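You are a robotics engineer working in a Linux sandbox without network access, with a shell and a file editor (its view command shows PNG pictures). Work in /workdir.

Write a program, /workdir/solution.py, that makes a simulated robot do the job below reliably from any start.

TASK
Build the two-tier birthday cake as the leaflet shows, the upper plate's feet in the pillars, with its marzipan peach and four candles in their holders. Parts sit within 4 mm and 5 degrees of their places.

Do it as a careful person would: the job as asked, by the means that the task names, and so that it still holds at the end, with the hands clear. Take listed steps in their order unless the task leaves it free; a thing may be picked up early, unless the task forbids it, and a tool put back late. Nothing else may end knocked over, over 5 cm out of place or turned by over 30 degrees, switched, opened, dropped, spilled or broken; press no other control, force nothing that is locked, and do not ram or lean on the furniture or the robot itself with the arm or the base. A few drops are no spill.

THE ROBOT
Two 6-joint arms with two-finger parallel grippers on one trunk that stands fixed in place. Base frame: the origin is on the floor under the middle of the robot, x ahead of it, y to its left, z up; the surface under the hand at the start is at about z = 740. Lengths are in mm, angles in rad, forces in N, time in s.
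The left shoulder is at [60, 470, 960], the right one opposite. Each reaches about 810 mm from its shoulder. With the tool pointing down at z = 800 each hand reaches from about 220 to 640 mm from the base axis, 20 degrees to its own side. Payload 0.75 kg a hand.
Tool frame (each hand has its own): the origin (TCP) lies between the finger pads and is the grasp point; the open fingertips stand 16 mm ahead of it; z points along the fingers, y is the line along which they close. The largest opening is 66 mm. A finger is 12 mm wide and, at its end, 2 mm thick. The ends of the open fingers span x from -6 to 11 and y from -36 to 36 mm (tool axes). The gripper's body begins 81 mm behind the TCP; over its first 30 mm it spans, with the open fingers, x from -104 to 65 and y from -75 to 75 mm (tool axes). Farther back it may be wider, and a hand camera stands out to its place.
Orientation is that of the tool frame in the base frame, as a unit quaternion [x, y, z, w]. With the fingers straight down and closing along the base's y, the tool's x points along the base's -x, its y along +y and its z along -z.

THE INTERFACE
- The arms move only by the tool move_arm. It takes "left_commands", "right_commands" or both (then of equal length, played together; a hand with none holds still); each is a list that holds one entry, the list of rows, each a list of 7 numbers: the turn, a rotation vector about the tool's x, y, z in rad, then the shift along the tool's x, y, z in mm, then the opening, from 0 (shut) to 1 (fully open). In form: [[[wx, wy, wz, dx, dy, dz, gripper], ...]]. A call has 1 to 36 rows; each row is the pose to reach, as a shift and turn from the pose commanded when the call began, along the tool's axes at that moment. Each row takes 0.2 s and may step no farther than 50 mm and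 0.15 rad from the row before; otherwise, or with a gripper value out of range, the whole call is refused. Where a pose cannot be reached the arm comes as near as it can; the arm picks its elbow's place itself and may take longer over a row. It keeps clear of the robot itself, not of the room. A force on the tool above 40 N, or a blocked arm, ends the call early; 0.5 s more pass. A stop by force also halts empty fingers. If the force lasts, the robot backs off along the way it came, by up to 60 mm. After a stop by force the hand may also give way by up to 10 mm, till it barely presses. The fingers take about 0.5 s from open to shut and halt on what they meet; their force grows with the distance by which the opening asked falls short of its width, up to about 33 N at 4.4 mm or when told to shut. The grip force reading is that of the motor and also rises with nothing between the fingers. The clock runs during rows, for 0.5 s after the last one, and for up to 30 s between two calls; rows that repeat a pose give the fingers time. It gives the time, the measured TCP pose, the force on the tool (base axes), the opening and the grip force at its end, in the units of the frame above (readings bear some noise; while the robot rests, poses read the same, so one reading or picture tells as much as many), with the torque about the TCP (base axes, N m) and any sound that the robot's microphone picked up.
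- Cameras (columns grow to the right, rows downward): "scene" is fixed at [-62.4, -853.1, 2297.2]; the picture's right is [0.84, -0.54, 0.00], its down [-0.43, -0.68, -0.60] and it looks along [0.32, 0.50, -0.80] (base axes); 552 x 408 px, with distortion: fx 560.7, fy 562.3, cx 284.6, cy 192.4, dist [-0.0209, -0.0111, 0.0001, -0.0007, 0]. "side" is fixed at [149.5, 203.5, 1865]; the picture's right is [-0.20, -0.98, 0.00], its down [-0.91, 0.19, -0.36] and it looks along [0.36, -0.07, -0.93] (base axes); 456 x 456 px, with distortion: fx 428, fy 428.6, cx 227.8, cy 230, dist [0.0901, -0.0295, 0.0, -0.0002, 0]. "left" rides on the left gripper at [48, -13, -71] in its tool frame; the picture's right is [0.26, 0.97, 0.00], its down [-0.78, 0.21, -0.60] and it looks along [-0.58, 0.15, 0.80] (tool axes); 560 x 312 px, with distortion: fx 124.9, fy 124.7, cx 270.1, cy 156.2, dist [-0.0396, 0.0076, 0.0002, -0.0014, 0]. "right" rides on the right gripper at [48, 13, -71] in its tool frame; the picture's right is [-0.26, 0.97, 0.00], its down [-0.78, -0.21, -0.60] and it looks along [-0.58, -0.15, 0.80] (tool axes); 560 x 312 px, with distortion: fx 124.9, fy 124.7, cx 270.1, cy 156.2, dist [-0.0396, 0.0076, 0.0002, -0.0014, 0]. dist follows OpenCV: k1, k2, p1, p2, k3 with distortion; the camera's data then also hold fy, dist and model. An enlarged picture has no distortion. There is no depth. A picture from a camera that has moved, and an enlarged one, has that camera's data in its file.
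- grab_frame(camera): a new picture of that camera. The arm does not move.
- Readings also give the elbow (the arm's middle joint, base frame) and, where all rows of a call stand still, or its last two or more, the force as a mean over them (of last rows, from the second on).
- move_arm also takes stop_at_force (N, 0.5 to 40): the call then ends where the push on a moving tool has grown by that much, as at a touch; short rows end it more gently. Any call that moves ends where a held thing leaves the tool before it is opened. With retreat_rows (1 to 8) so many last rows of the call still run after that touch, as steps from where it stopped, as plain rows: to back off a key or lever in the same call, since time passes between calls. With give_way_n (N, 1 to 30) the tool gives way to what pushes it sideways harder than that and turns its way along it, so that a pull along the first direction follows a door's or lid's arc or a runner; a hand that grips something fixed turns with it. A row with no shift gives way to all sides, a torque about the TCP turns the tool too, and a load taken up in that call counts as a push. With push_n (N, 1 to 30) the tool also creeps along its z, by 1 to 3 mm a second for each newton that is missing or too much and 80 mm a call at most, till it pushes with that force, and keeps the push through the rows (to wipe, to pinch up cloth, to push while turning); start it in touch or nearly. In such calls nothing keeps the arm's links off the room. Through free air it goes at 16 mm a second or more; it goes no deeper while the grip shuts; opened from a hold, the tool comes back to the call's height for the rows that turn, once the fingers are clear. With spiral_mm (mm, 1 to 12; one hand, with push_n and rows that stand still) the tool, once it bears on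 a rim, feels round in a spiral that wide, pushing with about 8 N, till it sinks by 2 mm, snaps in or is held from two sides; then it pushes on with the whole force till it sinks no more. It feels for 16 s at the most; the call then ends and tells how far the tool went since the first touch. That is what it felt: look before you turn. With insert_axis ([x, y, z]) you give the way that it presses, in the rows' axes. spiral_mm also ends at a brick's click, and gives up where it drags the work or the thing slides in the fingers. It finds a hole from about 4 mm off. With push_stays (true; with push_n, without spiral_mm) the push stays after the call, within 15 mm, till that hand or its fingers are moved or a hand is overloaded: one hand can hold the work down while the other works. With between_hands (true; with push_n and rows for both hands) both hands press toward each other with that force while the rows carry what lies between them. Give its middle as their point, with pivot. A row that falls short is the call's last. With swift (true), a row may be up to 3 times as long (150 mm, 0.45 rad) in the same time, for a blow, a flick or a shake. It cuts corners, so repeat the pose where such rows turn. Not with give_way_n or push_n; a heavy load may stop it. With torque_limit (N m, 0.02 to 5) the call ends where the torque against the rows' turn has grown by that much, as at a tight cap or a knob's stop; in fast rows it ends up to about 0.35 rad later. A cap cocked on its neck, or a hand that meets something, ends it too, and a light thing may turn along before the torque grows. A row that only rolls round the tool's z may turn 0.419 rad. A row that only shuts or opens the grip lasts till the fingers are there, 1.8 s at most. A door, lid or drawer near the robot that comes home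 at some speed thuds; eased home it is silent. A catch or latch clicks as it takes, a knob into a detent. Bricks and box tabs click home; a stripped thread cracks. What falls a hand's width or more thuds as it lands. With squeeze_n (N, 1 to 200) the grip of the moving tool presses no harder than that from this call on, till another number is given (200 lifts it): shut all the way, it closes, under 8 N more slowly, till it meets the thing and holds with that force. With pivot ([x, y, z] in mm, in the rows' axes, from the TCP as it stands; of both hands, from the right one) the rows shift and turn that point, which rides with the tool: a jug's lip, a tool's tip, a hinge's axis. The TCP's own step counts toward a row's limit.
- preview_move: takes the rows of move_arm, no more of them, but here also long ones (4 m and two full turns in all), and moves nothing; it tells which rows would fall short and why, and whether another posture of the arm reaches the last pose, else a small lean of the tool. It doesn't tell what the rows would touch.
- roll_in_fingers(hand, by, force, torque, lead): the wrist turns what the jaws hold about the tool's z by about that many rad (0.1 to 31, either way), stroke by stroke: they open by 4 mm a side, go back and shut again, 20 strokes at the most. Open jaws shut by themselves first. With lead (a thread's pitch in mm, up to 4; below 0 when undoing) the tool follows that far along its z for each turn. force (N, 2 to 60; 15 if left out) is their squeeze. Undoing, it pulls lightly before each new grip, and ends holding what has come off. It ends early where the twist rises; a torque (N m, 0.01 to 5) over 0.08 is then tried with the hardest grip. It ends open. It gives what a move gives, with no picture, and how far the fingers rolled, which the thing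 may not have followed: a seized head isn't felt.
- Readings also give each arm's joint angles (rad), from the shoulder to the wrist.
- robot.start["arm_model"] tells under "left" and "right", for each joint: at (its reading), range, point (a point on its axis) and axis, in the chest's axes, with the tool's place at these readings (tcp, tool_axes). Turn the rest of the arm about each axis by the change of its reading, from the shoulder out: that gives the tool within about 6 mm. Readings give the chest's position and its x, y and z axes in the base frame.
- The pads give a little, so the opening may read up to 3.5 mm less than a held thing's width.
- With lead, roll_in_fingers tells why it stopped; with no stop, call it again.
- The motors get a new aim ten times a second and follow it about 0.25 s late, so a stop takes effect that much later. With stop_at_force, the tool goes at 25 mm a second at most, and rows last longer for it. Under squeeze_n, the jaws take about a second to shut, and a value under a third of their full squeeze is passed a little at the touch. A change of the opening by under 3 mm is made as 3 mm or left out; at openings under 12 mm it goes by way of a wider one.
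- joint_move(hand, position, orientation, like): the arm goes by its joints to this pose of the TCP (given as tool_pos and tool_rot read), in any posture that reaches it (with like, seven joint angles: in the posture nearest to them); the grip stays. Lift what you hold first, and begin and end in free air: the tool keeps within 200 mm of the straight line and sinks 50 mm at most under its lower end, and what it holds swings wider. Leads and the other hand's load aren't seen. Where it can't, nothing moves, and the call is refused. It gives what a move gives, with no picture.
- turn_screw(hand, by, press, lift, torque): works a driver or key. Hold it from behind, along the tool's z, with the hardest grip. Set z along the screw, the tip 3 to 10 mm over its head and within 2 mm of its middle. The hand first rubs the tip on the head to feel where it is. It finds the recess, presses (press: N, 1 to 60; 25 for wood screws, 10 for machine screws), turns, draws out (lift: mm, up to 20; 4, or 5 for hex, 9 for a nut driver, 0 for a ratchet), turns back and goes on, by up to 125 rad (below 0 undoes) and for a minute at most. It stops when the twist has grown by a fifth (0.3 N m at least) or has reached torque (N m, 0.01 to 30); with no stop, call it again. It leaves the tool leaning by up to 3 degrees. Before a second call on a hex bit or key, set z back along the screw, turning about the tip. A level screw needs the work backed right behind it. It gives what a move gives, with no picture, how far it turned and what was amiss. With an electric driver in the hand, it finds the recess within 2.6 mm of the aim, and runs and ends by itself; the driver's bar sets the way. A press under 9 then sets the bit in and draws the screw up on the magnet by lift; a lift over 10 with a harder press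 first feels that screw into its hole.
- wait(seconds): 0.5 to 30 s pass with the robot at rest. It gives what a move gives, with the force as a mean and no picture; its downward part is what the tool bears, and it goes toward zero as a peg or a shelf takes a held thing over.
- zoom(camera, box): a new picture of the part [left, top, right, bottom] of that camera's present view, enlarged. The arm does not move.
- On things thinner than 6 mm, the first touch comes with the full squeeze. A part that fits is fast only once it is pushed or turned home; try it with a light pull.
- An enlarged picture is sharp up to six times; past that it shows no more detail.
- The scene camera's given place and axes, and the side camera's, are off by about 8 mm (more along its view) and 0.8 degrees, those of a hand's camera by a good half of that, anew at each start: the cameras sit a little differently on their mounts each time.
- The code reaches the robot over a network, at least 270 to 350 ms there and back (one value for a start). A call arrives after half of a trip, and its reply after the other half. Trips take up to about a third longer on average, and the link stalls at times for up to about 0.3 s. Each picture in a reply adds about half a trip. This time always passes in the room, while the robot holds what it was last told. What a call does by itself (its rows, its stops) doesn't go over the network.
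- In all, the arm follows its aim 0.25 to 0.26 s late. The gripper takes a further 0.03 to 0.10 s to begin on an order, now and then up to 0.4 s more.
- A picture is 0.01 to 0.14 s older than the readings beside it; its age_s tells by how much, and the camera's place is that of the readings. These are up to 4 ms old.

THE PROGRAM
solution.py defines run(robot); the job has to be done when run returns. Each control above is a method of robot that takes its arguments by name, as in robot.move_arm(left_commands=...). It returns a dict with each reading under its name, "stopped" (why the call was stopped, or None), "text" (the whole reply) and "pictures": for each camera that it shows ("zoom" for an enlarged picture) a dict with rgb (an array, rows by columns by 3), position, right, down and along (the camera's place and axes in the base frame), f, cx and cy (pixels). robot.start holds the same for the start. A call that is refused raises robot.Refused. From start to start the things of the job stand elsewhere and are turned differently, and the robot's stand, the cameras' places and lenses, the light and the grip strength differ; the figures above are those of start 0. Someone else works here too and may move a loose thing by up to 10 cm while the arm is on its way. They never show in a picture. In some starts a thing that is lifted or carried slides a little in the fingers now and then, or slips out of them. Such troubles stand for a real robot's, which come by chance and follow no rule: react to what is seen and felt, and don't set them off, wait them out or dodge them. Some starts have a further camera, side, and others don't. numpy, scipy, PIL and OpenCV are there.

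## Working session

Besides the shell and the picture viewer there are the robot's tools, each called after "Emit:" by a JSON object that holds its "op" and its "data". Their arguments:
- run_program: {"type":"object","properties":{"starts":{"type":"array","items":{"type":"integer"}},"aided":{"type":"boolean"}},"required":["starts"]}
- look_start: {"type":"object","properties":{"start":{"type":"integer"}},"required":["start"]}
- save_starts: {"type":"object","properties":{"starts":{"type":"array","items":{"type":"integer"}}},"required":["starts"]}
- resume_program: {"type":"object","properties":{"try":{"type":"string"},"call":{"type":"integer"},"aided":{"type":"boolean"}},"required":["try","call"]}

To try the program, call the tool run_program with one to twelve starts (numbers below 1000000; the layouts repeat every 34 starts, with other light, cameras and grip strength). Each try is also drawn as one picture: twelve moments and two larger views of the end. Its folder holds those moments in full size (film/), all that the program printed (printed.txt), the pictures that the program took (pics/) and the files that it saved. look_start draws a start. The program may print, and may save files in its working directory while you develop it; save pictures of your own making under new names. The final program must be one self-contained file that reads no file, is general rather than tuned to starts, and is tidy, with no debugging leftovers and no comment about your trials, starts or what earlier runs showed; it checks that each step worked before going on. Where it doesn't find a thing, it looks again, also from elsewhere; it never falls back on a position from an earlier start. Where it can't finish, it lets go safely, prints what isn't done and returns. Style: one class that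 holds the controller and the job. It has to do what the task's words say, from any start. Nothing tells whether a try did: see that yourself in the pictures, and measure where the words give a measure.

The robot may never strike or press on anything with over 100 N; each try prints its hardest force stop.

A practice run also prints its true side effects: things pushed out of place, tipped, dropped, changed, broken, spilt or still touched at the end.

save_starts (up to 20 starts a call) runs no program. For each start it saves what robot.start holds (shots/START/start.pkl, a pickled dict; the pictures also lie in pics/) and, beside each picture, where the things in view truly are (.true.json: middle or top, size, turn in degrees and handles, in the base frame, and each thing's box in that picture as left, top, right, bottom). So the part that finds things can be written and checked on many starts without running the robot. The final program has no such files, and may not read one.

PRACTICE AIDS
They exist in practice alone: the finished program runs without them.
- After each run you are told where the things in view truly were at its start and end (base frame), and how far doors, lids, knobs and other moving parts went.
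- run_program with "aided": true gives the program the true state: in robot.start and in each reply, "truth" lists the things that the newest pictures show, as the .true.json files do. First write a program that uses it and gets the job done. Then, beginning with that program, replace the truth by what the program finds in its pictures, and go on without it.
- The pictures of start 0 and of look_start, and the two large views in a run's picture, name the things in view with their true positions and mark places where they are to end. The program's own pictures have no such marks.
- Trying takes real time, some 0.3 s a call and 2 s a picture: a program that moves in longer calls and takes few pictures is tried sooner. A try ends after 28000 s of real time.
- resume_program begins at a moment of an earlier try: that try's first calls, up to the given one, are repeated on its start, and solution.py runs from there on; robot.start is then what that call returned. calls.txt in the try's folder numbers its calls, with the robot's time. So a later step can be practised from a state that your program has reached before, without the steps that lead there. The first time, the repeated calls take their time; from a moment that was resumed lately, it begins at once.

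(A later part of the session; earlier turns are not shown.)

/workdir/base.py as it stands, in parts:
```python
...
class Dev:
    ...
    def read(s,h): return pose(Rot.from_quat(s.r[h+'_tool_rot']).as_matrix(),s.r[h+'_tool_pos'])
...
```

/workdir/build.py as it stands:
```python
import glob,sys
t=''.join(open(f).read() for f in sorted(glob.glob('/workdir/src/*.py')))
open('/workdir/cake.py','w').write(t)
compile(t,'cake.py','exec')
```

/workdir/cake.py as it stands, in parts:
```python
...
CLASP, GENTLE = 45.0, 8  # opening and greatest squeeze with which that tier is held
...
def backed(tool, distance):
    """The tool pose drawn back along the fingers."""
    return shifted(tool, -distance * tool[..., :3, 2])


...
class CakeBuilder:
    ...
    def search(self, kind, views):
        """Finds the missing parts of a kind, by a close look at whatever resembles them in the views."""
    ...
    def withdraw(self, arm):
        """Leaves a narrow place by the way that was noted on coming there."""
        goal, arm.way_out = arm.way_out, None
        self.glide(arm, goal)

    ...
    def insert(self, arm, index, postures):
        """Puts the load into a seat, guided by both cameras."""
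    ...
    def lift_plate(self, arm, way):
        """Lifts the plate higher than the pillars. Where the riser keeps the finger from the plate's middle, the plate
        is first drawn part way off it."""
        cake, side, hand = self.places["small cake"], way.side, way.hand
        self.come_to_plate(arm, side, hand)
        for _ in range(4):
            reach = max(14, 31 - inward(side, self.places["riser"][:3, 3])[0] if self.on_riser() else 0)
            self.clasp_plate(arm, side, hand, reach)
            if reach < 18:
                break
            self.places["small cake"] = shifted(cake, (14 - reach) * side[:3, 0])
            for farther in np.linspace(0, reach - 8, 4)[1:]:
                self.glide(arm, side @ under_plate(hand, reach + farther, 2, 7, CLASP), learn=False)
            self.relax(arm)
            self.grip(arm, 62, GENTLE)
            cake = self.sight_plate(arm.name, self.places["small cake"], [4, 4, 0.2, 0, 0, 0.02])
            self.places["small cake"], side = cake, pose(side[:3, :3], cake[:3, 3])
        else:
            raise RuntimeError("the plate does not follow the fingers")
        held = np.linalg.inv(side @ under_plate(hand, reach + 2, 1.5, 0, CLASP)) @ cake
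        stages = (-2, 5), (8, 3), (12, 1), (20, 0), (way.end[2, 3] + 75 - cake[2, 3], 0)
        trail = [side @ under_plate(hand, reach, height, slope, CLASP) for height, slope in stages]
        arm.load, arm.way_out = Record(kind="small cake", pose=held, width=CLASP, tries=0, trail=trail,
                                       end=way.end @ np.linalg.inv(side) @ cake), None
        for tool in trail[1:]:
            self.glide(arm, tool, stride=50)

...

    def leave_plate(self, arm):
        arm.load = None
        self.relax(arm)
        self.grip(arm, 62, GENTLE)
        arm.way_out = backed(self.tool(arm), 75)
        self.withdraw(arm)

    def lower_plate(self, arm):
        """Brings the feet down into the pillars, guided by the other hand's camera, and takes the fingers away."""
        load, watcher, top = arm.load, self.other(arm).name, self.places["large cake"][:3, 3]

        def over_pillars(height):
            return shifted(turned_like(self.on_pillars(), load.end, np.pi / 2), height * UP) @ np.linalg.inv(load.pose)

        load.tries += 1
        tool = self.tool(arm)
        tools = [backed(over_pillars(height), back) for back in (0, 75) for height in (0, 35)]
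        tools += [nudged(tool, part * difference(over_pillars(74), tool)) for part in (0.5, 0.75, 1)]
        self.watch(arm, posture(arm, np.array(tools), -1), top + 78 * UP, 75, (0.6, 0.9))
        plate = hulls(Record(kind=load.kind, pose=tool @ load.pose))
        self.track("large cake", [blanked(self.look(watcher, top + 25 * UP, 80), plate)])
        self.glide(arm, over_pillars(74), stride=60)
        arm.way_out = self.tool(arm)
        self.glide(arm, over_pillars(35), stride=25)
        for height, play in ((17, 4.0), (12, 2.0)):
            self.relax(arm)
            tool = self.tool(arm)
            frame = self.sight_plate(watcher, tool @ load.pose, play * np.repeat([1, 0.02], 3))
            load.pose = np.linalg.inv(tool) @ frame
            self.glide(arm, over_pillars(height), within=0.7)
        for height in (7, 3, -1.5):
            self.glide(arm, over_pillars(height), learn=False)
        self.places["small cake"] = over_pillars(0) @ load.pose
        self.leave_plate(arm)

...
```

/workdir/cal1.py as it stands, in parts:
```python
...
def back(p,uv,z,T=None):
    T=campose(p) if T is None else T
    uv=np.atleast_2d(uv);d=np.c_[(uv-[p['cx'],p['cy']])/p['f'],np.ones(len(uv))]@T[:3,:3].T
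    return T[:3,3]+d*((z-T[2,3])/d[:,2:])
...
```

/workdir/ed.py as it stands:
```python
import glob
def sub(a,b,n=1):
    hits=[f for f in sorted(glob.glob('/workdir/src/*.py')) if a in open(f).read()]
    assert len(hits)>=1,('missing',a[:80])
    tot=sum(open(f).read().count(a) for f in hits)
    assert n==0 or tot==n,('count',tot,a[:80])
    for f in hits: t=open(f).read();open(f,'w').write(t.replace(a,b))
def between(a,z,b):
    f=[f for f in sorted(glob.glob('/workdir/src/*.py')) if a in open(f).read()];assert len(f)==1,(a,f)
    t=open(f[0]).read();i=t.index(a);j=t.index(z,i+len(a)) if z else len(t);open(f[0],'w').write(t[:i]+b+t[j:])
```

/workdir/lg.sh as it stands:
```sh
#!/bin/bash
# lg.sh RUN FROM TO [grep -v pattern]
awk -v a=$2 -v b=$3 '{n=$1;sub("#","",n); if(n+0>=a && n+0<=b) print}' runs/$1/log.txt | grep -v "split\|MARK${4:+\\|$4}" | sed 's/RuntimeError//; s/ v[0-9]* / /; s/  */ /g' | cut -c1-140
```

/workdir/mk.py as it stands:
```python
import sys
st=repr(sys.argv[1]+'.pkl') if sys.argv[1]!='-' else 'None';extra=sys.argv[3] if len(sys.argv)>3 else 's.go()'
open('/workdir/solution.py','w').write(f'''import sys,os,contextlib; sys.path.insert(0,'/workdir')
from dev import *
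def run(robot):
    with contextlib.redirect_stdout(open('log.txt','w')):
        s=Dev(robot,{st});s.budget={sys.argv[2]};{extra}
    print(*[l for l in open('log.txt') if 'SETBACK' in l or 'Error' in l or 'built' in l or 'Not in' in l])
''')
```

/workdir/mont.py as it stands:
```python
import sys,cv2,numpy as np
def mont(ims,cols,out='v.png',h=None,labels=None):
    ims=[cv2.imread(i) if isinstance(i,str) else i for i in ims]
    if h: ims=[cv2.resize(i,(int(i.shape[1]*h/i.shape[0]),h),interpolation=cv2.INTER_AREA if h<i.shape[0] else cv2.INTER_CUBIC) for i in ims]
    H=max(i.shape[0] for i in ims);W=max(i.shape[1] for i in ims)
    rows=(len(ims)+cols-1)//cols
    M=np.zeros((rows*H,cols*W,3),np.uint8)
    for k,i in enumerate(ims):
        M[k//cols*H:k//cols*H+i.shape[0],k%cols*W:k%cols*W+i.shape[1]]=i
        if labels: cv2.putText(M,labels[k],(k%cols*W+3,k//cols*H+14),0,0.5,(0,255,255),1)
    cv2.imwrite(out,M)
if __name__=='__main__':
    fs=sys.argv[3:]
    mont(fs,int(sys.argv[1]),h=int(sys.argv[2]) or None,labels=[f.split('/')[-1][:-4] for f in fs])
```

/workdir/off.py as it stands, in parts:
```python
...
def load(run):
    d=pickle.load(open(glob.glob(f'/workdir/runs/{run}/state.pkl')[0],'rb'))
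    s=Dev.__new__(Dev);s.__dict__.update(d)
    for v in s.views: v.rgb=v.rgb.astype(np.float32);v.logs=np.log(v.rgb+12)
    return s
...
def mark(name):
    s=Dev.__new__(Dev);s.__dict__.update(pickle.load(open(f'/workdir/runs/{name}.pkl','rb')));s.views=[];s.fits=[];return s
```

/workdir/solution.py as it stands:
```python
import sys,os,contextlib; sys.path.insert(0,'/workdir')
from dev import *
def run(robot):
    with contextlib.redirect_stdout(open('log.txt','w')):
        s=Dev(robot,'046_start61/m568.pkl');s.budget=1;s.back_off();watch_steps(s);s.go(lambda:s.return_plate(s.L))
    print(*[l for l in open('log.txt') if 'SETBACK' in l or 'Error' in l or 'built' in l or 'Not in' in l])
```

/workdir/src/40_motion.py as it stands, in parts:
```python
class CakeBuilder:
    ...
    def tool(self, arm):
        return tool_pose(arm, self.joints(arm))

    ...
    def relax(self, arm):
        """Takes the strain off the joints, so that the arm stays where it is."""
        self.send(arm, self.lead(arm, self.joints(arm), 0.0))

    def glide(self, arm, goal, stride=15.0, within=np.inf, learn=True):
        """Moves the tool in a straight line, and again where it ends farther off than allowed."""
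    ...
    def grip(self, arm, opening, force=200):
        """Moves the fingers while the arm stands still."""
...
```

```bash
cd /workdir; grep -v split runs/047_start61/log.txt | sed "s/'name': 'small cake', 'centre'://; s/'size': \[[^]]*\],//; s/'box'.*//" | cut -c1-150 | tail -45
```

```text
#580 v0 TRUE [{ [537.0, 78.0, 967.0],  'yaw': -91.0, 'tilt': 0, 'foot_top_z': [939.0, 996.0]}]
#581 v0 step [518.1  133.72 971.76] 44.5
#581 v0 TRUE [{ [546.0, 126.0, 967.0],  'yaw': -92.0, 'tilt': 0, 'foot_top_z': [939.0, 996.0]}]
#582 v0 step [526.24 182.11 972.31] 44.5
#582 v0 TRUE [{ [555.0, 174.0, 969.0],  'yaw': -92.0, 'tilt': 0, 'foot_top_z': [940.0, 997.0]}]
#583 v0 step [534.71 231.18 972.44] 44.5
#583 v0 TRUE [{ [564.0, 223.0, 968.0],  'yaw': -93.0, 'tilt': 0, 'foot_top_z': [940.0, 997.0]}]
#584 v0 step [543.92 280.85 972.49] 44.5
#584 v0 TRUE [{ [574.0, 272.0, 969.0],  'yaw': -94.0, 'tilt': 0, 'foot_top_z': [940.0, 997.0]}]
#585 v0 step [552.75 328.98 971.74] 44.5
#585 v0 TRUE [{ [583.0, 320.0, 968.0],  'yaw': -95.0, 'tilt': 0, 'foot_top_z': [939.0, 997.0]}]
#586 v0 step [560.87 378.3  971.61] 44.5
#586 v0 TRUE [{ [592.0, 369.0, 968.0],  'yaw': -95.0, 'tilt': 1, 'foot_top_z': [939.0, 998.0]}]
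#588 v0 step [569.56 427.01 970.35] 44.5
#588 v0 TRUE [{ [602.0, 416.0, 966.0],  'yaw': -96.0, 'tilt': 1, 'foot_top_z': [937.0, 996.0]}]
#588 v0   at [ 0.2 -1.9  2.2] 0.6
#590 v0 step [569.9  428.27 924.76] 44.5
#590 v0 TRUE [{ [602.0, 418.0, 921.0],  'yaw': -96.0, 'tilt': 1, 'foot_top_z': [891.0, 951.0]}]
#591 v0 step [569.82 427.41 876.67] 44.5
#591 v0 TRUE [{ [602.0, 417.0, 873.0],  'yaw': -96.0, 'tilt': 1, 'foot_top_z': [843.0, 903.0]}]
#592 v0 step [570.23 428.74 829.13] 44.5
#592 v0 TRUE [{ [602.0, 419.0, 825.0],  'yaw': -96.0, 'tilt': 0, 'foot_top_z': [795.0, 854.0]}]
#592 v0   at [ 0.9 -0.2  2.2] 0.2
#594 v0 step [570.13 427.59 819.61] 44.5
#594 v0 TRUE [{ [602.0, 418.0, 815.0],  'yaw': -96.0, 'tilt': 1, 'foot_top_z': [785.0, 845.0]}]
#594 v0   at [ 0.4 -1.3  0.4] 0.2
#596 v0 step [571.06 427.16 816.26] 44.5
#596 v0 TRUE [{ [602.0, 417.0, 811.0],  'yaw': -97.0, 'tilt': 3, 'foot_top_z': [778.0, 844.0]}]
#596 v0   at [ 0.5 -1.6  0.5] 0.7
#598 v0 step [572.69 427.21 809.96] 44.4
#598 v0 TRUE [{ [604.0, 417.0, 804.0],  'yaw': -97.0, 'tilt': 2, 'foot_top_z': [772.0, 836.0]}]
#598 v0   at [ 1.4 -1.4  3.8] 0.8
#600 v0 grip [575.05 425.52 817.62] 62.2
#600 v0 TRUE [{ [606.0, 416.0, 806.0],  'yaw': -96.0, 'tilt': 2, 'foot_top_z': [774.0, 837.0]}]
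#602 v0 step [562.01 426.4  821.52] 62.7
#602 v0 TRUE [{ [594.0, 417.0, 809.0],  'yaw': -95.0, 'tilt': 5, 'foot_top_z': [773.0, 845.0]}]
#603 v0 step [546.63 430.82 820.93] 62.7
#603 v0 TRUE [{ [578.0, 422.0, 808.0],  'yaw': -94.0, 'tilt': 3, 'foot_top_z': [775.0, 842.0]}]
#604 v0 step [531.72 433.14 821.32] 62.7
#604 v0 TRUE [{ [564.0, 424.0, 809.0],  'yaw': -93.0, 'tilt': 3, 'foot_top_z': [775.0, 843.0]}]
#605 v0 step [516.92 436.17 821.51] 62.7
#605 v0 TRUE [{ [552.0, 427.0, 809.0],  'yaw': -93.0, 'tilt': 4, 'foot_top_z': [775.0, 843.0]}]
#606 v0 step [501.36 439.58 822.76] 62.7
#606 v0 TRUE [{ [539.0, 430.0, 811.0],  'yaw': -92.0, 'tilt': 6, 'foot_top_z': [775.0, 848.0]}]
#606 v0 MARK 88 s cpu 1
```

```bash
cd /workdir; python3 - <<'E'
from ed import *
between('    def leave_plate(self, arm):','    def lower_plate','''    def leave_plate(self, arm):
        """Lets go of the plate without springing up under it, and draws the fingers back."""
        tool, arm.bias, arm.load = self.tool(arm), arm.load.bias, None
        arm.way_out = backed(tool, 75)
        self.relax(arm)
        self.grip(arm, 62, GENTLE)
        self.glide(arm, tool, within=1.5)
        self.withdraw(arm)

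''')
sub('''end=way.end @ np.linalg.inv(side) @ cake), None''','''bias=arm.bias.copy(), end=way.end @ np.linalg.inv(side) @ cake), None''')
E
python3 build.py
python3 - <<'E'
import sys;sys.path.insert(0,'/workdir')
from off import *
for m in ('m480','m568','m651'): print(mark('046_start61/'+m).L.bias*1000)
E
python3 mk.py 046_start61/m568 1 "s.L.load.bias=pickle.load(open('/workdir/runs/046_start61/m480.pkl','rb'))['L'].bias;s.back_off();watch_steps(s);s.go(lambda:(s.return_plate(s.L),s.p('RETURNED'),s.stack()))"
```

```text
[ 0.21 -1.53 -3.26  2.48  1.88  1.53]
[-0.25 -4.37 -3.84 -6.93 -0.64  2.02]
[ 0.55 -5.28  3.08  1.69  1.26  1.61]
```

Emit:
{"op": "resume_program", "data": {"try": "046_start61", "call": 568, "aided": true}}

```text
start 61: the program ran to its end; ended at 951 s after 219 calls; force stops 0; side effects: none; picture: runs/048_start61/film.png
truly, at the start (base frame, mm): cake pillar middle [406.0, 277.0, 803.0], turned -109.0 degrees; cake pillar middle [390.0, 230.0, 803.0], turned -109.0 degrees; cake pillar middle [453.0, 261.0, 803.0], turned -109.0 degrees; cake pillar middle [437.0, 213.0, 803.0], turned -109.0 degrees; small cake middle [618.0, 416.0, 804.0], turned -96.0 degrees; candle holder middle [389.0, -102.0, 748.0], turned -60.0 degrees; candle holder middle [560.0, -296.0, 748.0], turned 35.0 degrees; birthday candle middle [509.0, -208.0, 776.0], turned -90.0 degrees; candle holder middle [436.0, -302.0, 763.0], turned -5.0 degrees; birthday candle middle [509.0, -253.0, 776.0], turned -90.0 degrees; candle holder middle [403.0, -268.0, 748.0], turned -8.0 degrees; birthday candle middle [509.0, -298.0, 776.0], turned -90.0 degrees; marzipan peach middle [599.0, -319.0, 749.0], turned 130.0 degrees; pillar block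 middle [421.0, 245.0, 760.0], turned -109.0 degrees; large cake middle [529.0, 30.0, 781.0], turned -90.0 degrees; candle block middle [484.0, -250.0, 753.0], turned -90.0 degrees
truly, at the end (base frame, mm): cake pillar middle [487.0, 72.0, 815.0], turned 121.0 degrees; cake pillar middle [571.0, -12.0, 815.0], turned 145.0 degrees; cake pillar middle [487.0, -13.0, 815.0], turned 102.0 degrees; cake pillar middle [571.0, 72.0, 815.0], turned -178.0 degrees; small cake middle [529.0, 30.0, 891.0], turned -89.0 degrees; candle holder middle [389.0, -102.0, 748.0], turned -60.0 degrees; birthday candle middle [509.0, -163.0, 776.0], turned -90.0 degrees; candle holder middle [560.0, -296.0, 748.0], turned 35.0 degrees; birthday candle middle [509.0, -208.0, 776.0], turned -90.0 degrees; candle holder middle [436.0, -302.0, 763.0], turned -5.0 degrees; birthday candle middle [509.0, -253.0, 776.0], turned -90.0 degrees; candle holder middle [403.0, -268.0, 748.0], turned -8.0 degrees; birthday candle middle [509.0, -298.0, 776.0], turned -90.0 degrees; marzipan peach middle [599.0, -319.0, 749.0], turned 130.0 degrees; large cake middle [529.0, 30.0, 781.0], turned -90.0 degrees; candle block middle [484.0, -250.0, 753.0], turned -90.0 degrees
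```

```bash
cd /workdir; python3 - <<'E'
import re
L=open('/workdir/runs/048_start61/log.txt').read().split('\n');out=[]
for l in L:
    if 'TRUE' in l:
        m=re.search(r"'centre': (\[.*?\]).*'yaw': (.*?), 'tilt': (\d+)",l);out[-1]+=f' | {m[1]} y{m[2]} t{m[3]}' if m else ' | -'
    elif 'split' not in l and ' at [' not in l and 'confirm' not in l: out.append(re.sub(' +',' ',l)[:110])
i=[k for k,l in enumerate(out) if 'RETURNED' in l][0]
print('\n'.join(out[i-10:i+1]));print('...');print('\n'.join(out[-24:]))
E
```

```text
#593 v0 step [568.9 427.27 818.81] 44.5 | [601.0, 417.0, 814.0] y-96.0 t2
#595 v0 step [570.25 428.22 816.57] 44.5 | [602.0, 419.0, 812.0] y-96.0 t3
#597 v0 step [571.8 426.59 808.73] 44.5 | [603.0, 417.0, 803.0] y-96.0 t1
#599 v0 grip [572.17 426.59 808.18] 61.5 | [603.0, 417.0, 805.0] y-96.0 t0
#601 v0 step [572.6 426.35 809.86] 61.5 | [603.0, 417.0, 805.0] y-96.0 t0
#602 v0 step [559.48 429.36 812.87] 61.5 | [603.0, 417.0, 805.0] y-96.0 t0
#603 v0 step [543.7 432.06 813.07] 61.5 | [603.0, 417.0, 805.0] y-96.0 t0
#604 v0 step [528.6 434.63 812.93] 61.5 | [603.0, 417.0, 805.0] y-96.0 t0
#605 v0 step [513.83 436.42 814.86] 61.5 | [603.0, 417.0, 805.0] y-96.0 t0
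#606 v0 step [498.66 440.01 815.68] 61.5 | [603.0, 417.0, 805.0] y-96.0 t0
#606 v0 RETURNED
...
#674 v6 f4 plate [532.2, 39.4, 903.9] t2.6@86 in tool [ 4.09 -25.41 32.6 ] [-1.07 3.18 -1.45 -2.68 -0.18 1.46]
#676 v6 step [499.46 36.46 912.01] 44.7 | [530.0, 29.0, 907.0] y-91.0 t3
#678 v6 step [500.07 37.83 910.03] 44.7 | [530.0, 30.0, 906.0] y-91.0 t4
#679 v6 step [499.81 35.48 914.5 ] 44.7 | [530.0, 27.0, 911.0] y-91.0 t3
#681 v6 step [499.57 35.94 913.08] 44.7 | [529.0, 28.0, 909.0] y-91.0 t3
#683 v7 f5 plate [534.1, 37.8, 886.6] t2.5@-179 in tool [ 4.65 -26.49 34.31] [-0.39 0.07 -1.11 0.42 -2.52 -1.9
#685 v7 step [499.56 36.36 909.69] 44.7 | [529.0, 29.0, 904.0] y-89.0 t4
#686 v7 step [499.43 35.84 909.53] 44.7 | [529.0, 29.0, 904.0] y-89.0 t4
#688 v7 step [499.54 36.37 909.48] 44.7 | [529.0, 30.0, 904.0] y-88.0 t4
#690 v7 step [499.48 35.39 911.26] 44.7 | [529.0, 28.0, 905.0] y-89.0 t4
#692 v7 step [499.24 35.77 905.39] 44.7 | [529.0, 29.0, 900.0] y-89.0 t4
#693 v7 step [499.8 35.17 901.9 ] 44.7 | [529.0, 28.0, 896.0] y-89.0 t4
#695 v7 step [499.47 35.3 899.2 ] 44.7 | [529.0, 29.0, 893.0] y-89.0 t3
#697 v7 grip [499.61 35.63 898.35] 61.5 | [529.0, 30.0, 891.0] y-89.0 t0
#699 v7 step [499.52 36. 898.55] 61.5 | [529.0, 30.0, 891.0] y-89.0 t0
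#700 v7 step [484.64 37.6 897.98] 61.5 | [529.0, 30.0, 891.0] y-89.0 t0
#701 v7 step [469.51 38.48 899.5 ] 61.5 | [529.0, 30.0, 891.0] y-89.0 t0
#702 v7 step [455.11 39.07 900.68] 61.5 | [529.0, 30.0, 891.0] y-89.0 t0
#703 v7 step [439.8 41.26 901.14] 61.5 | [529.0, 30.0, 891.0] y-89.0 t0
#704 v7 step [424.86 41.63 903.35] 61.5 | [529.0, 30.0, 891.0] y-89.0 t0
#717 v9 track small cake [-0.77 -0.79 0.55 0.56] [0.67 0.71]
#717 v9 MARK 294 s cpu 6
#717 v9 MARK 294 s cpu 6
```

```bash
cd /workdir; python3 build.py; cp cake.py solution.py; awk 'length>120' solution.py | wc -l
```

```text
0
```

Emit:
{"op": "run_program", "data": {"starts": [68,70]}}

```text
start 68: the program ran to its end; ended at 1740 s after 1311 calls; force stops 0; side effects: none; picture: runs/049_start68/film.png
truly, at the start (base frame, mm): cake pillar middle [474.0, 350.0, 803.0], turned -91.0 degrees; cake pillar middle [473.0, 300.0, 803.0], turned -91.0 degrees; cake pillar middle [524.0, 349.0, 803.0], turned -91.0 degrees; cake pillar middle [523.0, 299.0, 803.0], turned -91.0 degrees; small cake middle [703.0, 450.0, 804.0], turned -64.0 degrees; candle holder middle [516.0, -359.0, 748.0], turned 93.0 degrees; birthday candle middle [523.0, -86.0, 776.0], turned -85.0 degrees; candle holder middle [598.0, -310.0, 748.0], turned -40.0 degrees; birthday candle middle [527.0, -131.0, 776.0], turned -85.0 degrees; candle holder middle [440.0, -15.0, 748.0], turned 86.0 degrees; birthday candle middle [531.0, -176.0, 776.0], turned -85.0 degrees; candle holder middle [658.0, -225.0, 748.0], turned 80.0 degrees; birthday candle middle [535.0, -220.0, 776.0], turned -85.0 degrees; marzipan peach middle [377.0, -230.0, 749.0], turned 159.0 degrees; peach wedge middle [523.0, -705.0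, 751.0], turned 0.0 degrees; peach wedge middle [523.0, -760.0, 751.0], turned 4.0 degrees
truly, at the end (base frame, mm): cake pillar middle [537.0, 122.0, 815.0], turned -100.0 degrees; cake pillar middle [622.0, 38.0, 815.0], turned -149.0 degrees; cake pillar middle [536.0, 38.0, 815.0], turned -71.0 degrees; cake pillar middle [621.0, 123.0, 815.0], turned -174.0 degrees; small cake middle [580.0, 80.0, 891.0], turned -90.0 degrees; candle holder middle [580.0, 49.0, 917.0], turned 147.0 degrees; birthday candle middle [580.0, 49.0, 952.0], turned -74.0 degrees; candle holder middle [611.0, 80.0, 917.0], turned -17.0 degrees; birthday candle middle [611.0, 80.0, 952.0], turned -42.0 degrees; candle holder middle [580.0, 111.0, 917.0], turned -16.0 degrees; birthday candle middle [548.0, 79.0, 952.0], turned -6.0 degrees; candle holder middle [548.0, 80.0, 917.0], turned 67.0 degrees; birthday candle middle [580.0, 111.0, 952.0], turned -66.0 degrees; marzipan peach middle [580.0, 81.0, 923.0], turned -84.0 degrees; pillar block middle [502.0, 326.0, 760.0], turned -92.0 degrees; candle block middle [506.0, -175.0, 753.0], turned -85.0 degrees
The cake is built.

start 70: the program ran to its end; ended at 1571 s after 1278 calls; force stops 0; side effects: none; picture: runs/049_start70/film.png
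truly, at the start (base frame, mm): cake pillar middle [388.0, 261.0, 803.0], turned -101.0 degrees; cake pillar middle [378.0, 212.0, 803.0], turned -101.0 degrees; cake pillar middle [437.0, 252.0, 803.0], turned -101.0 degrees; cake pillar middle [427.0, 203.0, 803.0], turned -101.0 degrees; small cake middle [485.0, 409.0, 804.0], turned -117.0 degrees; candle holder middle [346.0, -391.0, 748.0], turned -38.0 degrees; birthday candle middle [383.0, -165.0, 776.0], turned -77.0 degrees; candle holder middle [584.0, -203.0, 748.0], turned 17.0 degrees; birthday candle middle [394.0, -209.0, 776.0], turned -77.0 degrees; candle holder middle [559.0, -368.0, 748.0], turned 78.0 degrees; birthday candle middle [404.0, -253.0, 776.0], turned -77.0 degrees; candle holder middle [515.0, -431.0, 748.0], turned 157.0 degrees; birthday candle middle [414.0, -297.0, 776.0], turned -77.0 degrees; marzipan peach middle [482.0, -502.0, 749.0], turned 24.0 degrees; pillar block middle [407.0, 232.0, 760.0], turned -101.0 degrees; large cake middle [529.0, 30.0, 781.0], turned -90.0 degrees
truly, at the end (base frame, mm): cake pillar middle [572.0, -12.0, 815.0], turned -76.0 degrees; cake pillar middle [572.0, 73.0, 815.0], turned -98.0 degrees; cake pillar middle [487.0, 73.0, 815.0], turned -132.0 degrees; cake pillar middle [487.0, -12.0, 815.0], turned -167.0 degrees; small cake middle [531.0, 31.0, 891.0], turned -90.0 degrees; candle holder middle [530.0, 0.0, 917.0], turned -177.0 degrees; birthday candle middle [500.0, 32.0, 952.0], turned 144.0 degrees; candle holder middle [500.0, 32.0, 917.0], turned 75.0 degrees; birthday candle middle [562.0, 30.0, 952.0], turned -100.0 degrees; candle holder middle [562.0, 30.0, 917.0], turned 11.0 degrees; birthday candle middle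 [530.0, 1.0, 952.0], turned -108.0 degrees; candle holder middle [531.0, 62.0, 917.0], turned 29.0 degrees; birthday candle middle [531.0, 62.0, 952.0], turned -159.0 degrees; marzipan peach middle [530.0, 31.0, 923.0], turned -78.0 degrees; wooden riser middle [487.0, 407.0, 763.0], turned -116.0 degrees; candle block middle [378.0, -256.0, 753.0], turned -77.0 degrees
The cake is built.
```

```bash
cd /workdir; cp solution.py final_049.py
```

```text
(no output)
```

View /workdir/runs/049_start70/film.png

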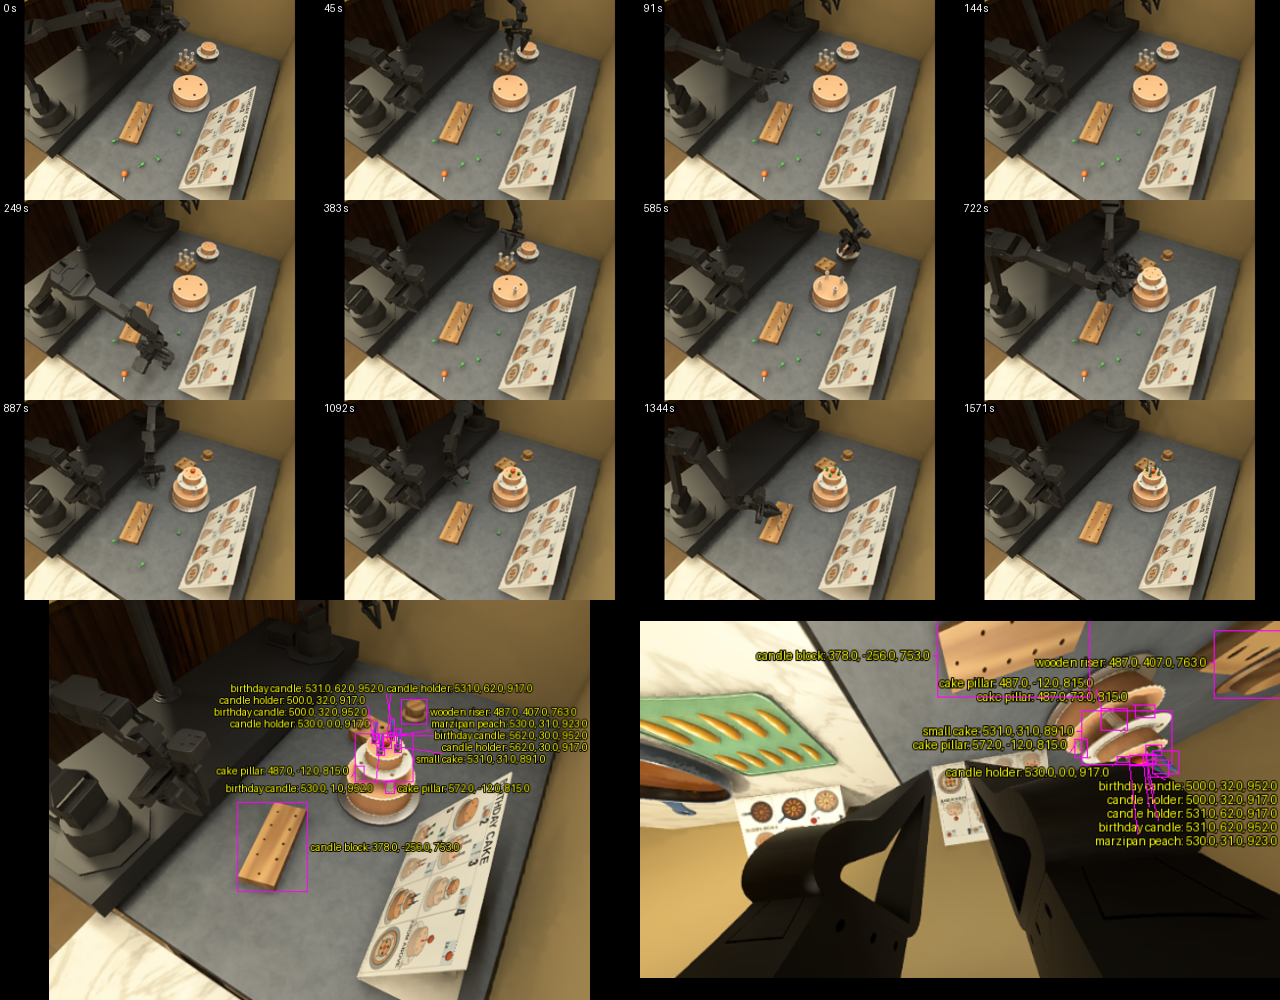

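```bash
cd /workdir; python3 mk.py - 8
```

```text
(no output)
```

Emit:
{"op": "run_program", "data": {"starts": [71,73,74,75,76,79]}}

```text
start 71: the program ran to its end; ended at 1621 s after 1276 calls; force stops 0; side effects: none; picture: runs/050_start71/film.png
truly, at the start (base frame, mm): cake pillar middle [460.0, 267.0, 803.0], turned -96.0 degrees; cake pillar middle [455.0, 218.0, 803.0], turned -96.0 degrees; cake pillar middle [510.0, 262.0, 803.0], turned -96.0 degrees; cake pillar middle [504.0, 212.0, 803.0], turned -96.0 degrees; small cake middle [665.0, 276.0, 804.0], turned -70.0 degrees; candle holder middle [546.0, -238.0, 747.0], turned 81.0 degrees; candle holder middle [605.0, -262.0, 748.0], turned -36.0 degrees; birthday candle middle [509.0, -207.0, 776.0], turned -90.0 degrees; candle holder middle [393.0, -233.0, 748.0], turned 175.0 degrees; birthday candle middle [509.0, -252.0, 776.0], turned -90.0 degrees; candle holder middle [418.0, -156.0, 747.0], turned -169.0 degrees; birthday candle middle [509.0, -297.0, 776.0], turned -90.0 degrees; marzipan peach middle [417.0, -236.0, 749.0], turned -163.0 degrees; large cake middle [529.0, 30.0, 781.0], turned -90.0 degrees; pillar block middle [482.0, 240.0, 760.0], turned -96.0 degrees; candle block middle [484.0, -250.0, 753.0], turned -90.0 degrees
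truly, at the end (base frame, mm): cake pillar middle [487.0, 73.0, 815.0], turned -90.0 degrees; cake pillar middle [571.0, -12.0, 815.0], turned -115.0 degrees; cake pillar middle [487.0, -12.0, 815.0], turned -90.0 degrees; cake pillar middle [571.0, 72.0, 815.0], turned 174.0 degrees; small cake middle [529.0, 31.0, 891.0], turned -90.0 degrees; candle holder middle [497.0, 31.0, 917.0], turned 106.0 degrees; birthday candle middle [560.0, 31.0, 951.0], turned -63.0 degrees; candle holder middle [528.0, 0.0, 917.0], turned -175.0 degrees; birthday candle middle [528.0, 0.0, 951.0], turned -76.0 degrees; candle holder middle [529.0, 63.0, 917.0], turned -25.0 degrees; birthday candle middle [529.0, 63.0, 951.0], turned -57.0 degrees; candle holder middle [560.0, 31.0, 917.0], turned -77.0 degrees; birthday candle middle [496.0, 31.0, 951.0], turned -136.0 degrees; marzipan peach middle [528.0, 31.0, 922.0], turned -141.0 degrees; candle block middle [482.0, -250.0, 753.0], turned -90.0 degrees; pillar block middle [483.0, 240.0, 760.0], turned -96.0 degrees
#1133 v180 SETBACK RuntimeError('the candle does not go into its seat') ['fill', 'insert']
 The cake is built.

start 73: the program ran to its end; ended at 1825 s after 1389 calls; force stops 0; side effects: none; picture: runs/050_start73/film.png
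truly, at the start (base frame, mm): cake pillar middle [505.0, 402.0, 803.0], turned -105.0 degrees; cake pillar middle [492.0, 353.0, 803.0], turned -105.0 degrees; cake pillar middle [554.0, 389.0, 803.0], turned -105.0 degrees; cake pillar middle [541.0, 341.0, 803.0], turned -105.0 degrees; small cake middle [491.0, 524.0, 804.0], turned -92.0 degrees; candle holder middle [421.0, -250.0, 748.0], turned -75.0 degrees; birthday candle middle [526.0, -7.0, 776.0], turned -69.0 degrees; candle holder middle [372.0, 204.0, 748.0], turned 39.0 degrees; birthday candle middle [542.0, -49.0, 776.0], turned -69.0 degrees; candle holder middle [367.0, -118.0, 748.0], turned 66.0 degrees; birthday candle middle [557.0, -91.0, 776.0], turned -69.0 degrees; candle holder middle [442.0, 15.0, 755.0], turned -134.0 degrees; birthday candle middle [573.0, -133.0, 776.0], turned -69.0 degrees; marzipan peach middle [367.0, 152.0, 749.0], turned 12.0 degrees; pillar block middle [523.0, 371.0, 760.0], turned -105.0 degrees; large cake middle [529.0, 180.0, 781.0], turned -90.0 degrees
truly, at the end (base frame, mm): cake pillar middle [571.0, 137.0, 815.0], turned -163.0 degrees; cake pillar middle [487.0, 137.0, 815.0], turned -166.0 degrees; cake pillar middle [572.0, 222.0, 815.0], turned -169.0 degrees; cake pillar middle [487.0, 223.0, 815.0], turned -153.0 degrees; small cake middle [529.0, 179.0, 891.0], turned -91.0 degrees; candle holder middle [529.0, 209.0, 917.0], turned 17.0 degrees; birthday candle middle [560.0, 178.0, 952.0], turned -151.0 degrees; candle holder middle [560.0, 178.0, 917.0], turned -33.0 degrees; birthday candle middle [529.0, 148.0, 952.0], turned -114.0 degrees; candle holder middle [529.0, 148.0, 917.0], turned 148.0 degrees; birthday candle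 middle [529.0, 209.0, 952.0], turned -127.0 degrees; candle holder middle [498.0, 179.0, 917.0], turned 43.0 degrees; birthday candle middle [498.0, 179.0, 952.0], turned -29.0 degrees; marzipan peach middle [529.0, 179.0, 923.0], turned 86.0 degrees; pillar block middle [523.0, 371.0, 760.0], turned -105.0 degrees; wooden riser middle [492.0, 523.0, 763.0], turned -91.0 degrees
The cake is built.

start 74: the program ran to its end; ended at 1619 s after 1253 calls; force stops 0; side effects: none; picture: runs/050_start74/film.png
truly, at the start (base frame, mm): cake pillar middle [462.0, 284.0, 803.0], turned -111.0 degrees; cake pillar middle [444.0, 237.0, 803.0], turned -111.0 degrees; cake pillar middle [509.0, 266.0, 803.0], turned -111.0 degrees; cake pillar middle [491.0, 220.0, 803.0], turned -111.0 degrees; small cake middle [705.0, 378.0, 804.0], turned -67.0 degrees; candle holder middle [490.0, -173.0, 747.0], turned 15.0 degrees; birthday candle middle [590.0, -139.0, 776.0], turned -94.0 degrees; candle holder middle [542.0, -416.0, 748.0], turned 127.0 degrees; birthday candle middle [587.0, -184.0, 776.0], turned -94.0 degrees; candle holder middle [638.0, -321.0, 748.0], turned 166.0 degrees; birthday candle middle [584.0, -229.0, 776.0], turned -94.0 degrees; candle holder middle [435.0, -336.0, 748.0], turned 173.0 degrees; birthday candle middle [582.0, -274.0, 776.0], turned -94.0 degrees; marzipan peach middle [497.0, -58.0, 754.0], turned -67.0 degrees; pillar block middle [476.0, 252.0, 760.0], turned -111.0 degrees; large cake middle [579.0, 30.0, 781.0], turned -90.0 degrees
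truly, at the end (base frame, mm): cake pillar middle [621.0, 72.0, 815.0], turned -63.0 degrees; cake pillar middle [536.0, 73.0, 815.0], turned -80.0 degrees; cake pillar middle [621.0, -12.0, 815.0], turned -29.0 degrees; cake pillar middle [536.0, -13.0, 815.0], turned -82.0 degrees; small cake middle [579.0, 30.0, 891.0], turned -90.0 degrees; candle holder middle [580.0, 62.0, 917.0], turned -138.0 degrees; birthday candle middle [610.0, 31.0, 951.0], turned -49.0 degrees; candle holder middle [610.0, 31.0, 917.0], turned 36.0 degrees; birthday candle middle [580.0, 0.0, 951.0], turned -84.0 degrees; candle holder middle [548.0, 31.0, 917.0], turned 123.0 degrees; birthday candle middle [580.0, 62.0, 951.0], turned -75.0 degrees; candle holder middle [580.0, 0.0, 917.0], turned 175.0 degrees; birthday candle middle [548.0, 31.0, 951.0], turned -55.0 degrees; marzipan peach middle [579.0, 31.0, 922.0], turned -162.0 degrees; pillar block middle [474.0, 253.0, 760.0], turned -111.0 degrees; candle block middle [561.0, -224.0, 753.0], turned -94.0 degrees
The cake is built.

start 75: the program ran to its end; ended at 1531 s after 1248 calls; force stops 0; side effects: none; picture: runs/050_start75/film.png
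truly, at the start (base frame, mm): cake pillar middle [520.0, 250.0, 803.0], turned -88.0 degrees; cake pillar middle [521.0, 200.0, 803.0], turned -88.0 degrees; cake pillar middle [570.0, 252.0, 803.0], turned -88.0 degrees; cake pillar middle [571.0, 202.0, 803.0], turned -88.0 degrees; small cake middle [629.0, 400.0, 804.0], turned -128.0 degrees; candle holder middle [434.0, -16.0, 748.0], turned 12.0 degrees; candle holder middle [404.0, -103.0, 748.0], turned -66.0 degrees; candle holder middle [559.0, -119.0, 763.0], turned -50.0 degrees; candle holder middle [575.0, -428.0, 748.0], turned 132.0 degrees; marzipan peach middle [468.0, -389.0, 749.0], turned 12.0 degrees; pillar block middle [546.0, 226.0, 760.0], turned -88.0 degrees; peach wedge middle [523.0, -755.0, 751.0], turned 0.0 degrees; peach wedge middle [523.0, -810.0, 751.0], turned 4.0 degrees; large cake middle [579.0, 30.0, 781.0], turned -90.0 degrees; peach wedge middle [523.0, -865.0, 751.0], turned -6.0 degrees; peach wedge middle [523.0, -920.0, 751.0], turned 3.0 degrees
truly, at the end (base frame, mm): cake pillar middle [621.0, 72.0, 815.0], turned -48.0 degrees; cake pillar middle [536.0, -13.0, 815.0], turned -70.0 degrees; cake pillar middle [621.0, -13.0, 815.0], turned -29.0 degrees; cake pillar middle [537.0, 72.0, 815.0], turned -106.0 degrees; small cake middle [579.0, 29.0, 891.0], turned 180.0 degrees; candle holder middle [579.0, -2.0, 917.0], turned 144.0 degrees; birthday candle middle [548.0, 29.0, 952.0], turned -145.0 degrees; candle holder middle [579.0, 60.0, 917.0], turned 58.0 degrees; birthday candle middle [610.0, 29.0, 952.0], turned -48.0 degrees; candle holder middle [548.0, 30.0, 917.0], turned -93.0 degrees; birthday candle middle [579.0, -2.0, 952.0], turned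 -85.0 degrees; candle holder middle [610.0, 29.0, 917.0], turned 31.0 degrees; birthday candle middle [579.0, 60.0, 952.0], turned -75.0 degrees; marzipan peach middle [579.0, 29.0, 923.0], turned -24.0 degrees; pillar block middle [544.0, 227.0, 760.0], turned -87.0 degrees; wooden riser middle [630.0, 399.0, 763.0], turned -128.0 degrees
#653 v114 SETBACK RuntimeError('the holder does not lie as it did') ['fill', 'fetch', 'pick']
 The cake is built.

start 76: the program ran to its end; ended at 1503 s after 1162 calls; force stops 0; side effects: none; picture: runs/050_start76/film.png
truly, at the start (base frame, mm): cake pillar middle [529.0, 338.0, 803.0], turned -89.0 degrees; cake pillar middle [530.0, 288.0, 803.0], turned -89.0 degrees; cake pillar middle [579.0, 339.0, 803.0], turned -89.0 degrees; cake pillar middle [580.0, 289.0, 803.0], turned -89.0 degrees; small cake middle [467.0, 525.0, 804.0], turned -63.0 degrees; candle holder middle [410.0, -55.0, 748.0], turned 70.0 degrees; birthday candle middle [509.0, -63.0, 776.0], turned -90.0 degrees; candle holder middle [350.0, 81.0, 748.0], turned 48.0 degrees; birthday candle middle [509.0, -108.0, 776.0], turned -90.0 degrees; candle holder middle [374.0, -29.0, 748.0], turned -55.0 degrees; birthday candle middle [509.0, -153.0, 776.0], turned -90.0 degrees; candle holder middle [384.0, -136.0, 748.0], turned 5.0 degrees; birthday candle middle [509.0, -198.0, 776.0], turned -90.0 degrees; marzipan peach middle [591.0, -168.0, 749.0], turned 159.0 degrees; candle block middle [484.0, -150.0, 753.0], turned -90.0 degrees; wooden riser middle [467.0, 525.0, 762.0], turned -63.0 degrees
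truly, at the end (base frame, mm): cake pillar middle [572.0, 172.0, 815.0], turned -1.0 degrees; cake pillar middle [487.0, 87.0, 815.0], turned -105.0 degrees; cake pillar middle [572.0, 88.0, 815.0], turned -86.0 degrees; cake pillar middle [487.0, 172.0, 815.0], turned -120.0 degrees; small cake middle [529.0, 129.0, 891.0], turned -90.0 degrees; candle holder middle [498.0, 129.0, 917.0], turned 110.0 degrees; birthday candle middle [561.0, 129.0, 952.0], turned -171.0 degrees; candle holder middle [530.0, 160.0, 917.0], turned -24.0 degrees; birthday candle middle [530.0, 98.0, 952.0], turned -61.0 degrees; candle holder middle [561.0, 129.0, 917.0], turned -27.0 degrees; birthday candle middle [498.0, 129.0, 952.0], turned -6.0 degrees; candle holder middle [530.0, 98.0, 917.0], turned 179.0 degrees; birthday candle middle [529.0, 161.0, 952.0], turned -67.0 degrees; marzipan peach middle [529.0, 129.0, 923.0], turned 149.0 degrees; wooden riser middle [468.0, 526.0, 763.0], turned -62.0 degrees; pillar block middle [552.0, 314.0, 760.0], turned -89.0 degrees
The cake is built.

start 79: the program ran to its end; ended at 1698 s after 1297 calls; force stops 0; side effects: none; picture: runs/050_start79/film.png
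truly, at the start (base frame, mm): cake pillar middle [442.0, 304.0, 803.0], turned -95.0 degrees; cake pillar middle [438.0, 254.0, 803.0], turned -95.0 degrees; cake pillar middle [492.0, 300.0, 803.0], turned -95.0 degrees; cake pillar middle [488.0, 250.0, 803.0], turned -95.0 degrees; small cake middle [407.0, 451.0, 804.0], turned -66.0 degrees; candle holder middle [486.0, -353.0, 748.0], turned -28.0 degrees; candle holder middle [591.0, -258.0, 747.0], turned -133.0 degrees; candle holder middle [613.0, -177.0, 748.0], turned 68.0 degrees; candle holder middle [419.0, -269.0, 748.0], turned -132.0 degrees; marzipan peach middle [621.0, -283.0, 749.0], turned -99.0 degrees; candle block middle [484.0, -200.0, 753.0], turned -90.0 degrees; large cake middle [529.0, 80.0, 781.0], turned -90.0 degrees; pillar block middle [465.0, 277.0, 760.0], turned -95.0 degrees
truly, at the end (base frame, mm): cake pillar middle [486.0, 37.0, 815.0], turned -74.0 degrees; cake pillar middle [486.0, 122.0, 815.0], turned -87.0 degrees; cake pillar middle [571.0, 38.0, 815.0], turned -56.0 degrees; cake pillar middle [571.0, 122.0, 815.0], turned -73.0 degrees; small cake middle [528.0, 80.0, 891.0], turned -179.0 degrees; candle holder middle [558.0, 80.0, 917.0], turned 12.0 degrees; birthday candle middle [558.0, 80.0, 952.0], turned -60.0 degrees; candle holder middle [528.0, 110.0, 917.0], turned 69.0 degrees; birthday candle middle [528.0, 49.0, 952.0], turned -66.0 degrees; candle holder middle [497.0, 80.0, 917.0], turned 94.0 degrees; birthday candle middle [528.0, 110.0, 952.0], turned -48.0 degrees; candle holder middle [528.0, 49.0, 917.0], turned 172.0 degrees; birthday candle middle [497.0, 80.0, 952.0], turned -161.0 degrees; marzipan peach middle [528.0, 80.0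, 923.0], turned 166.0 degrees; wooden riser middle [408.0, 452.0, 763.0], turned -66.0 degrees; pillar block middle [464.0, 277.0, 760.0], turned -95.0 degrees
The cake is built.
```

```bash
cd /workdir; ./lg.sh 050_start71 1085 1200 confirm; echo; ./lg.sh 050_start75 640 690;  grep "holder" runs/050_start75/log.txt | head -12 | cut -c1-140
```

```text
#1087 PICK candle right [504.4, -257.6, 786.0] t0.0@0 worth 4.49 w6.0 slope 25 inpart 25 head -24 camup False
#1095 f71 pick candle [504.4, -257.6, 786.1] t0.0@0 [0.84] d [ 0. -0. 0.1]
#1099 at [ 0.2 0.1 -0.4] 0.2
#1105 gap 4.4 33.6
#1105 INSERT candle 2 head 18 [525.08 56.95 921.44] [ 1.01 0.81 0.98 -1.11 0.68 1.39]
#1117 seat slid [ 1.3 -0.2] trims [-0.1 0.2 -0.3] [-0.2 -0. -0.2] [0.42 0.44]
#1122 f72 sight_load candle [526.1, 55.9, 987.5] t1.1@-142 [0.44 0.49] d [-0.4 -0.4 -0.3]
#1128 at [0.6 0. 0.7] 0.3
#1129 at [-0.1 0.3 -0.1] 0.2
#1130 at [-0.3 1. 0.8] 0.3
#1133 f73 sight_load candle [525.1, 57.9, 964.9] t2.0@7 [0.48 0.54] d [-0.4 0.1 0.9]
#1133 SETBACK ('the candle does not go into its seat') ['fill', 'insert']
#1155 track small cake [ 0.36 -0.28 -0.37 -0.56] [0.55 0.57]
#1155 INSERT candle 2 head 15 [527.02 56.5 921.07] [ 1.02 0.85 0.9 -1.05 0.75 1.34]
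#1174 seat slid [-1.2 0.8] trims [-0.1 0.5 -0.7] [-0.5 -0.1 -0.7] [0.44 0.42]
#1179 f79 sight_load candle [525.6, 57.5, 987.5] t2.4@23 [0.43 0.5 ] d [0.2 0. 0.7]
#1185 at [ 0.4 -0.2 0.4] 0.4
#1186 at [ 0.1 -0.8 0.2] 0.3
#1188 at [0.3 0.1 2.5] 0.4
#1191 f80 sight_load candle [525.3, 58.0, 963.7] t1.3@-156 [0.53 0.53] d [-0.6 0. -0.7]
#1191 release [526.1, 57.6, 924.8] t0.4@139
#1198 PICK candle right [504.1, -302.6, 786.0] t0.0@0 worth 4.49 w6.0 slope 25 inpart 25 head 90 camup False

#645 f39 confirm peach [583.2, 29.2, 932.5] t6.1@-87 [0.53 0.61] d [ 0.3 -0. 0.7]
#645 PICK holder right [586.8, -421.6, 749.4] t90.4@41 worth 0.90 w15.0 slope 61 inpart -5 head -39 camup False
#653 f40 pick holder [586.9, -421.5, 749.5] t90.4@41 [0.] d [0.1 0.1 0.1]
#653 gap 24.4 0.1
#653 SETBACK ('the holder does not lie as it did') ['fill', 'fetch', 'pick']
#669 track small cake [ 0.04 -0.63 0.15 -0.04] [0.54 0.54]
#669 f41 confirm peach [583.1, 28.8, 931.9] t0.0@0 [0.57 0.5 ] d [ 0.2 0.2 -0.1]
#681 f42 study holder [586.9, -421.4, 749.7] t78.8@70 [0. 0.] d [0.1 0.2 0.3]
#681 f43 study holder [617.7, -465.4, 748.9] t90.6@88 [0.54 0.5 ] d [-0. 0. 0.1]
#681 PICK holder right [617.7, -465.4, 748.9] t90.6@88 worth 0.90 w15.0 slope 74 inpart -5 head 14 camup False
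#686 f44 pick holder [617.8, -465.4, 749.0] t90.6@88 [0.51] d [ 0.1 -0. 0.1]
#194 v46  f2 study holder [440.9, -25.5, 747.5] t89.6@-78 [0.56 0.57] d [ 0.9 -3.4  0. ]
#194 v46  f3 study holder [440.9, -25.5, 747.6] t89.5@-78 [0.56 0.57] d [-0.  0.  0.]
#202 v48  f4 study holder [586.7, -421.6, 749.4] t90.5@41 [0.58 0.51] d [4.2 0.5 1.9]
#202 v48  f5 study holder [586.8, -421.6, 749.4] t90.4@41 [0.58 0.5 ] d [-0. -0. -0.]
#210 v50  f6 study holder [400.2, -105.0, 747.1] t10.4@114 [0.16 0.22] d [ 0.2  2.2 -0.4]
#210 v50  f7 study holder [400.7, -107.4, 748.0] t90.7@-155 [0.47 0.57] d [-0. -0. -0.]
#217 v52  f8 study holder [563.0, -118.6, 773.0] t5.8@-179 [0.55 0.52] d [-7.   8.5 -0.5]
#217 v52  f9 study holder [563.1, -118.7, 773.1] t8.1@154 [0.41 0.36] d [ 0. -0. -0.]
#645 v113 PICK holder right [586.8, -421.6, 749.4] t90.4@41 worth 0.90 w15.0 slope 61 inpart -5 head -39 camup False
#653 v114  f40 pick holder [586.9, -421.5, 749.5] t90.4@41 [0.] d [0.1 0.1 0.1]
#653 v114 SETBACK RuntimeError('the holder does not lie as it did') ['fill', 'fetch', 'pick']
#681 v118  f42 study holder [586.9, -421.4, 749.7] t78.8@70 [0. 0.] d [0.1 0.2 0.3]
```

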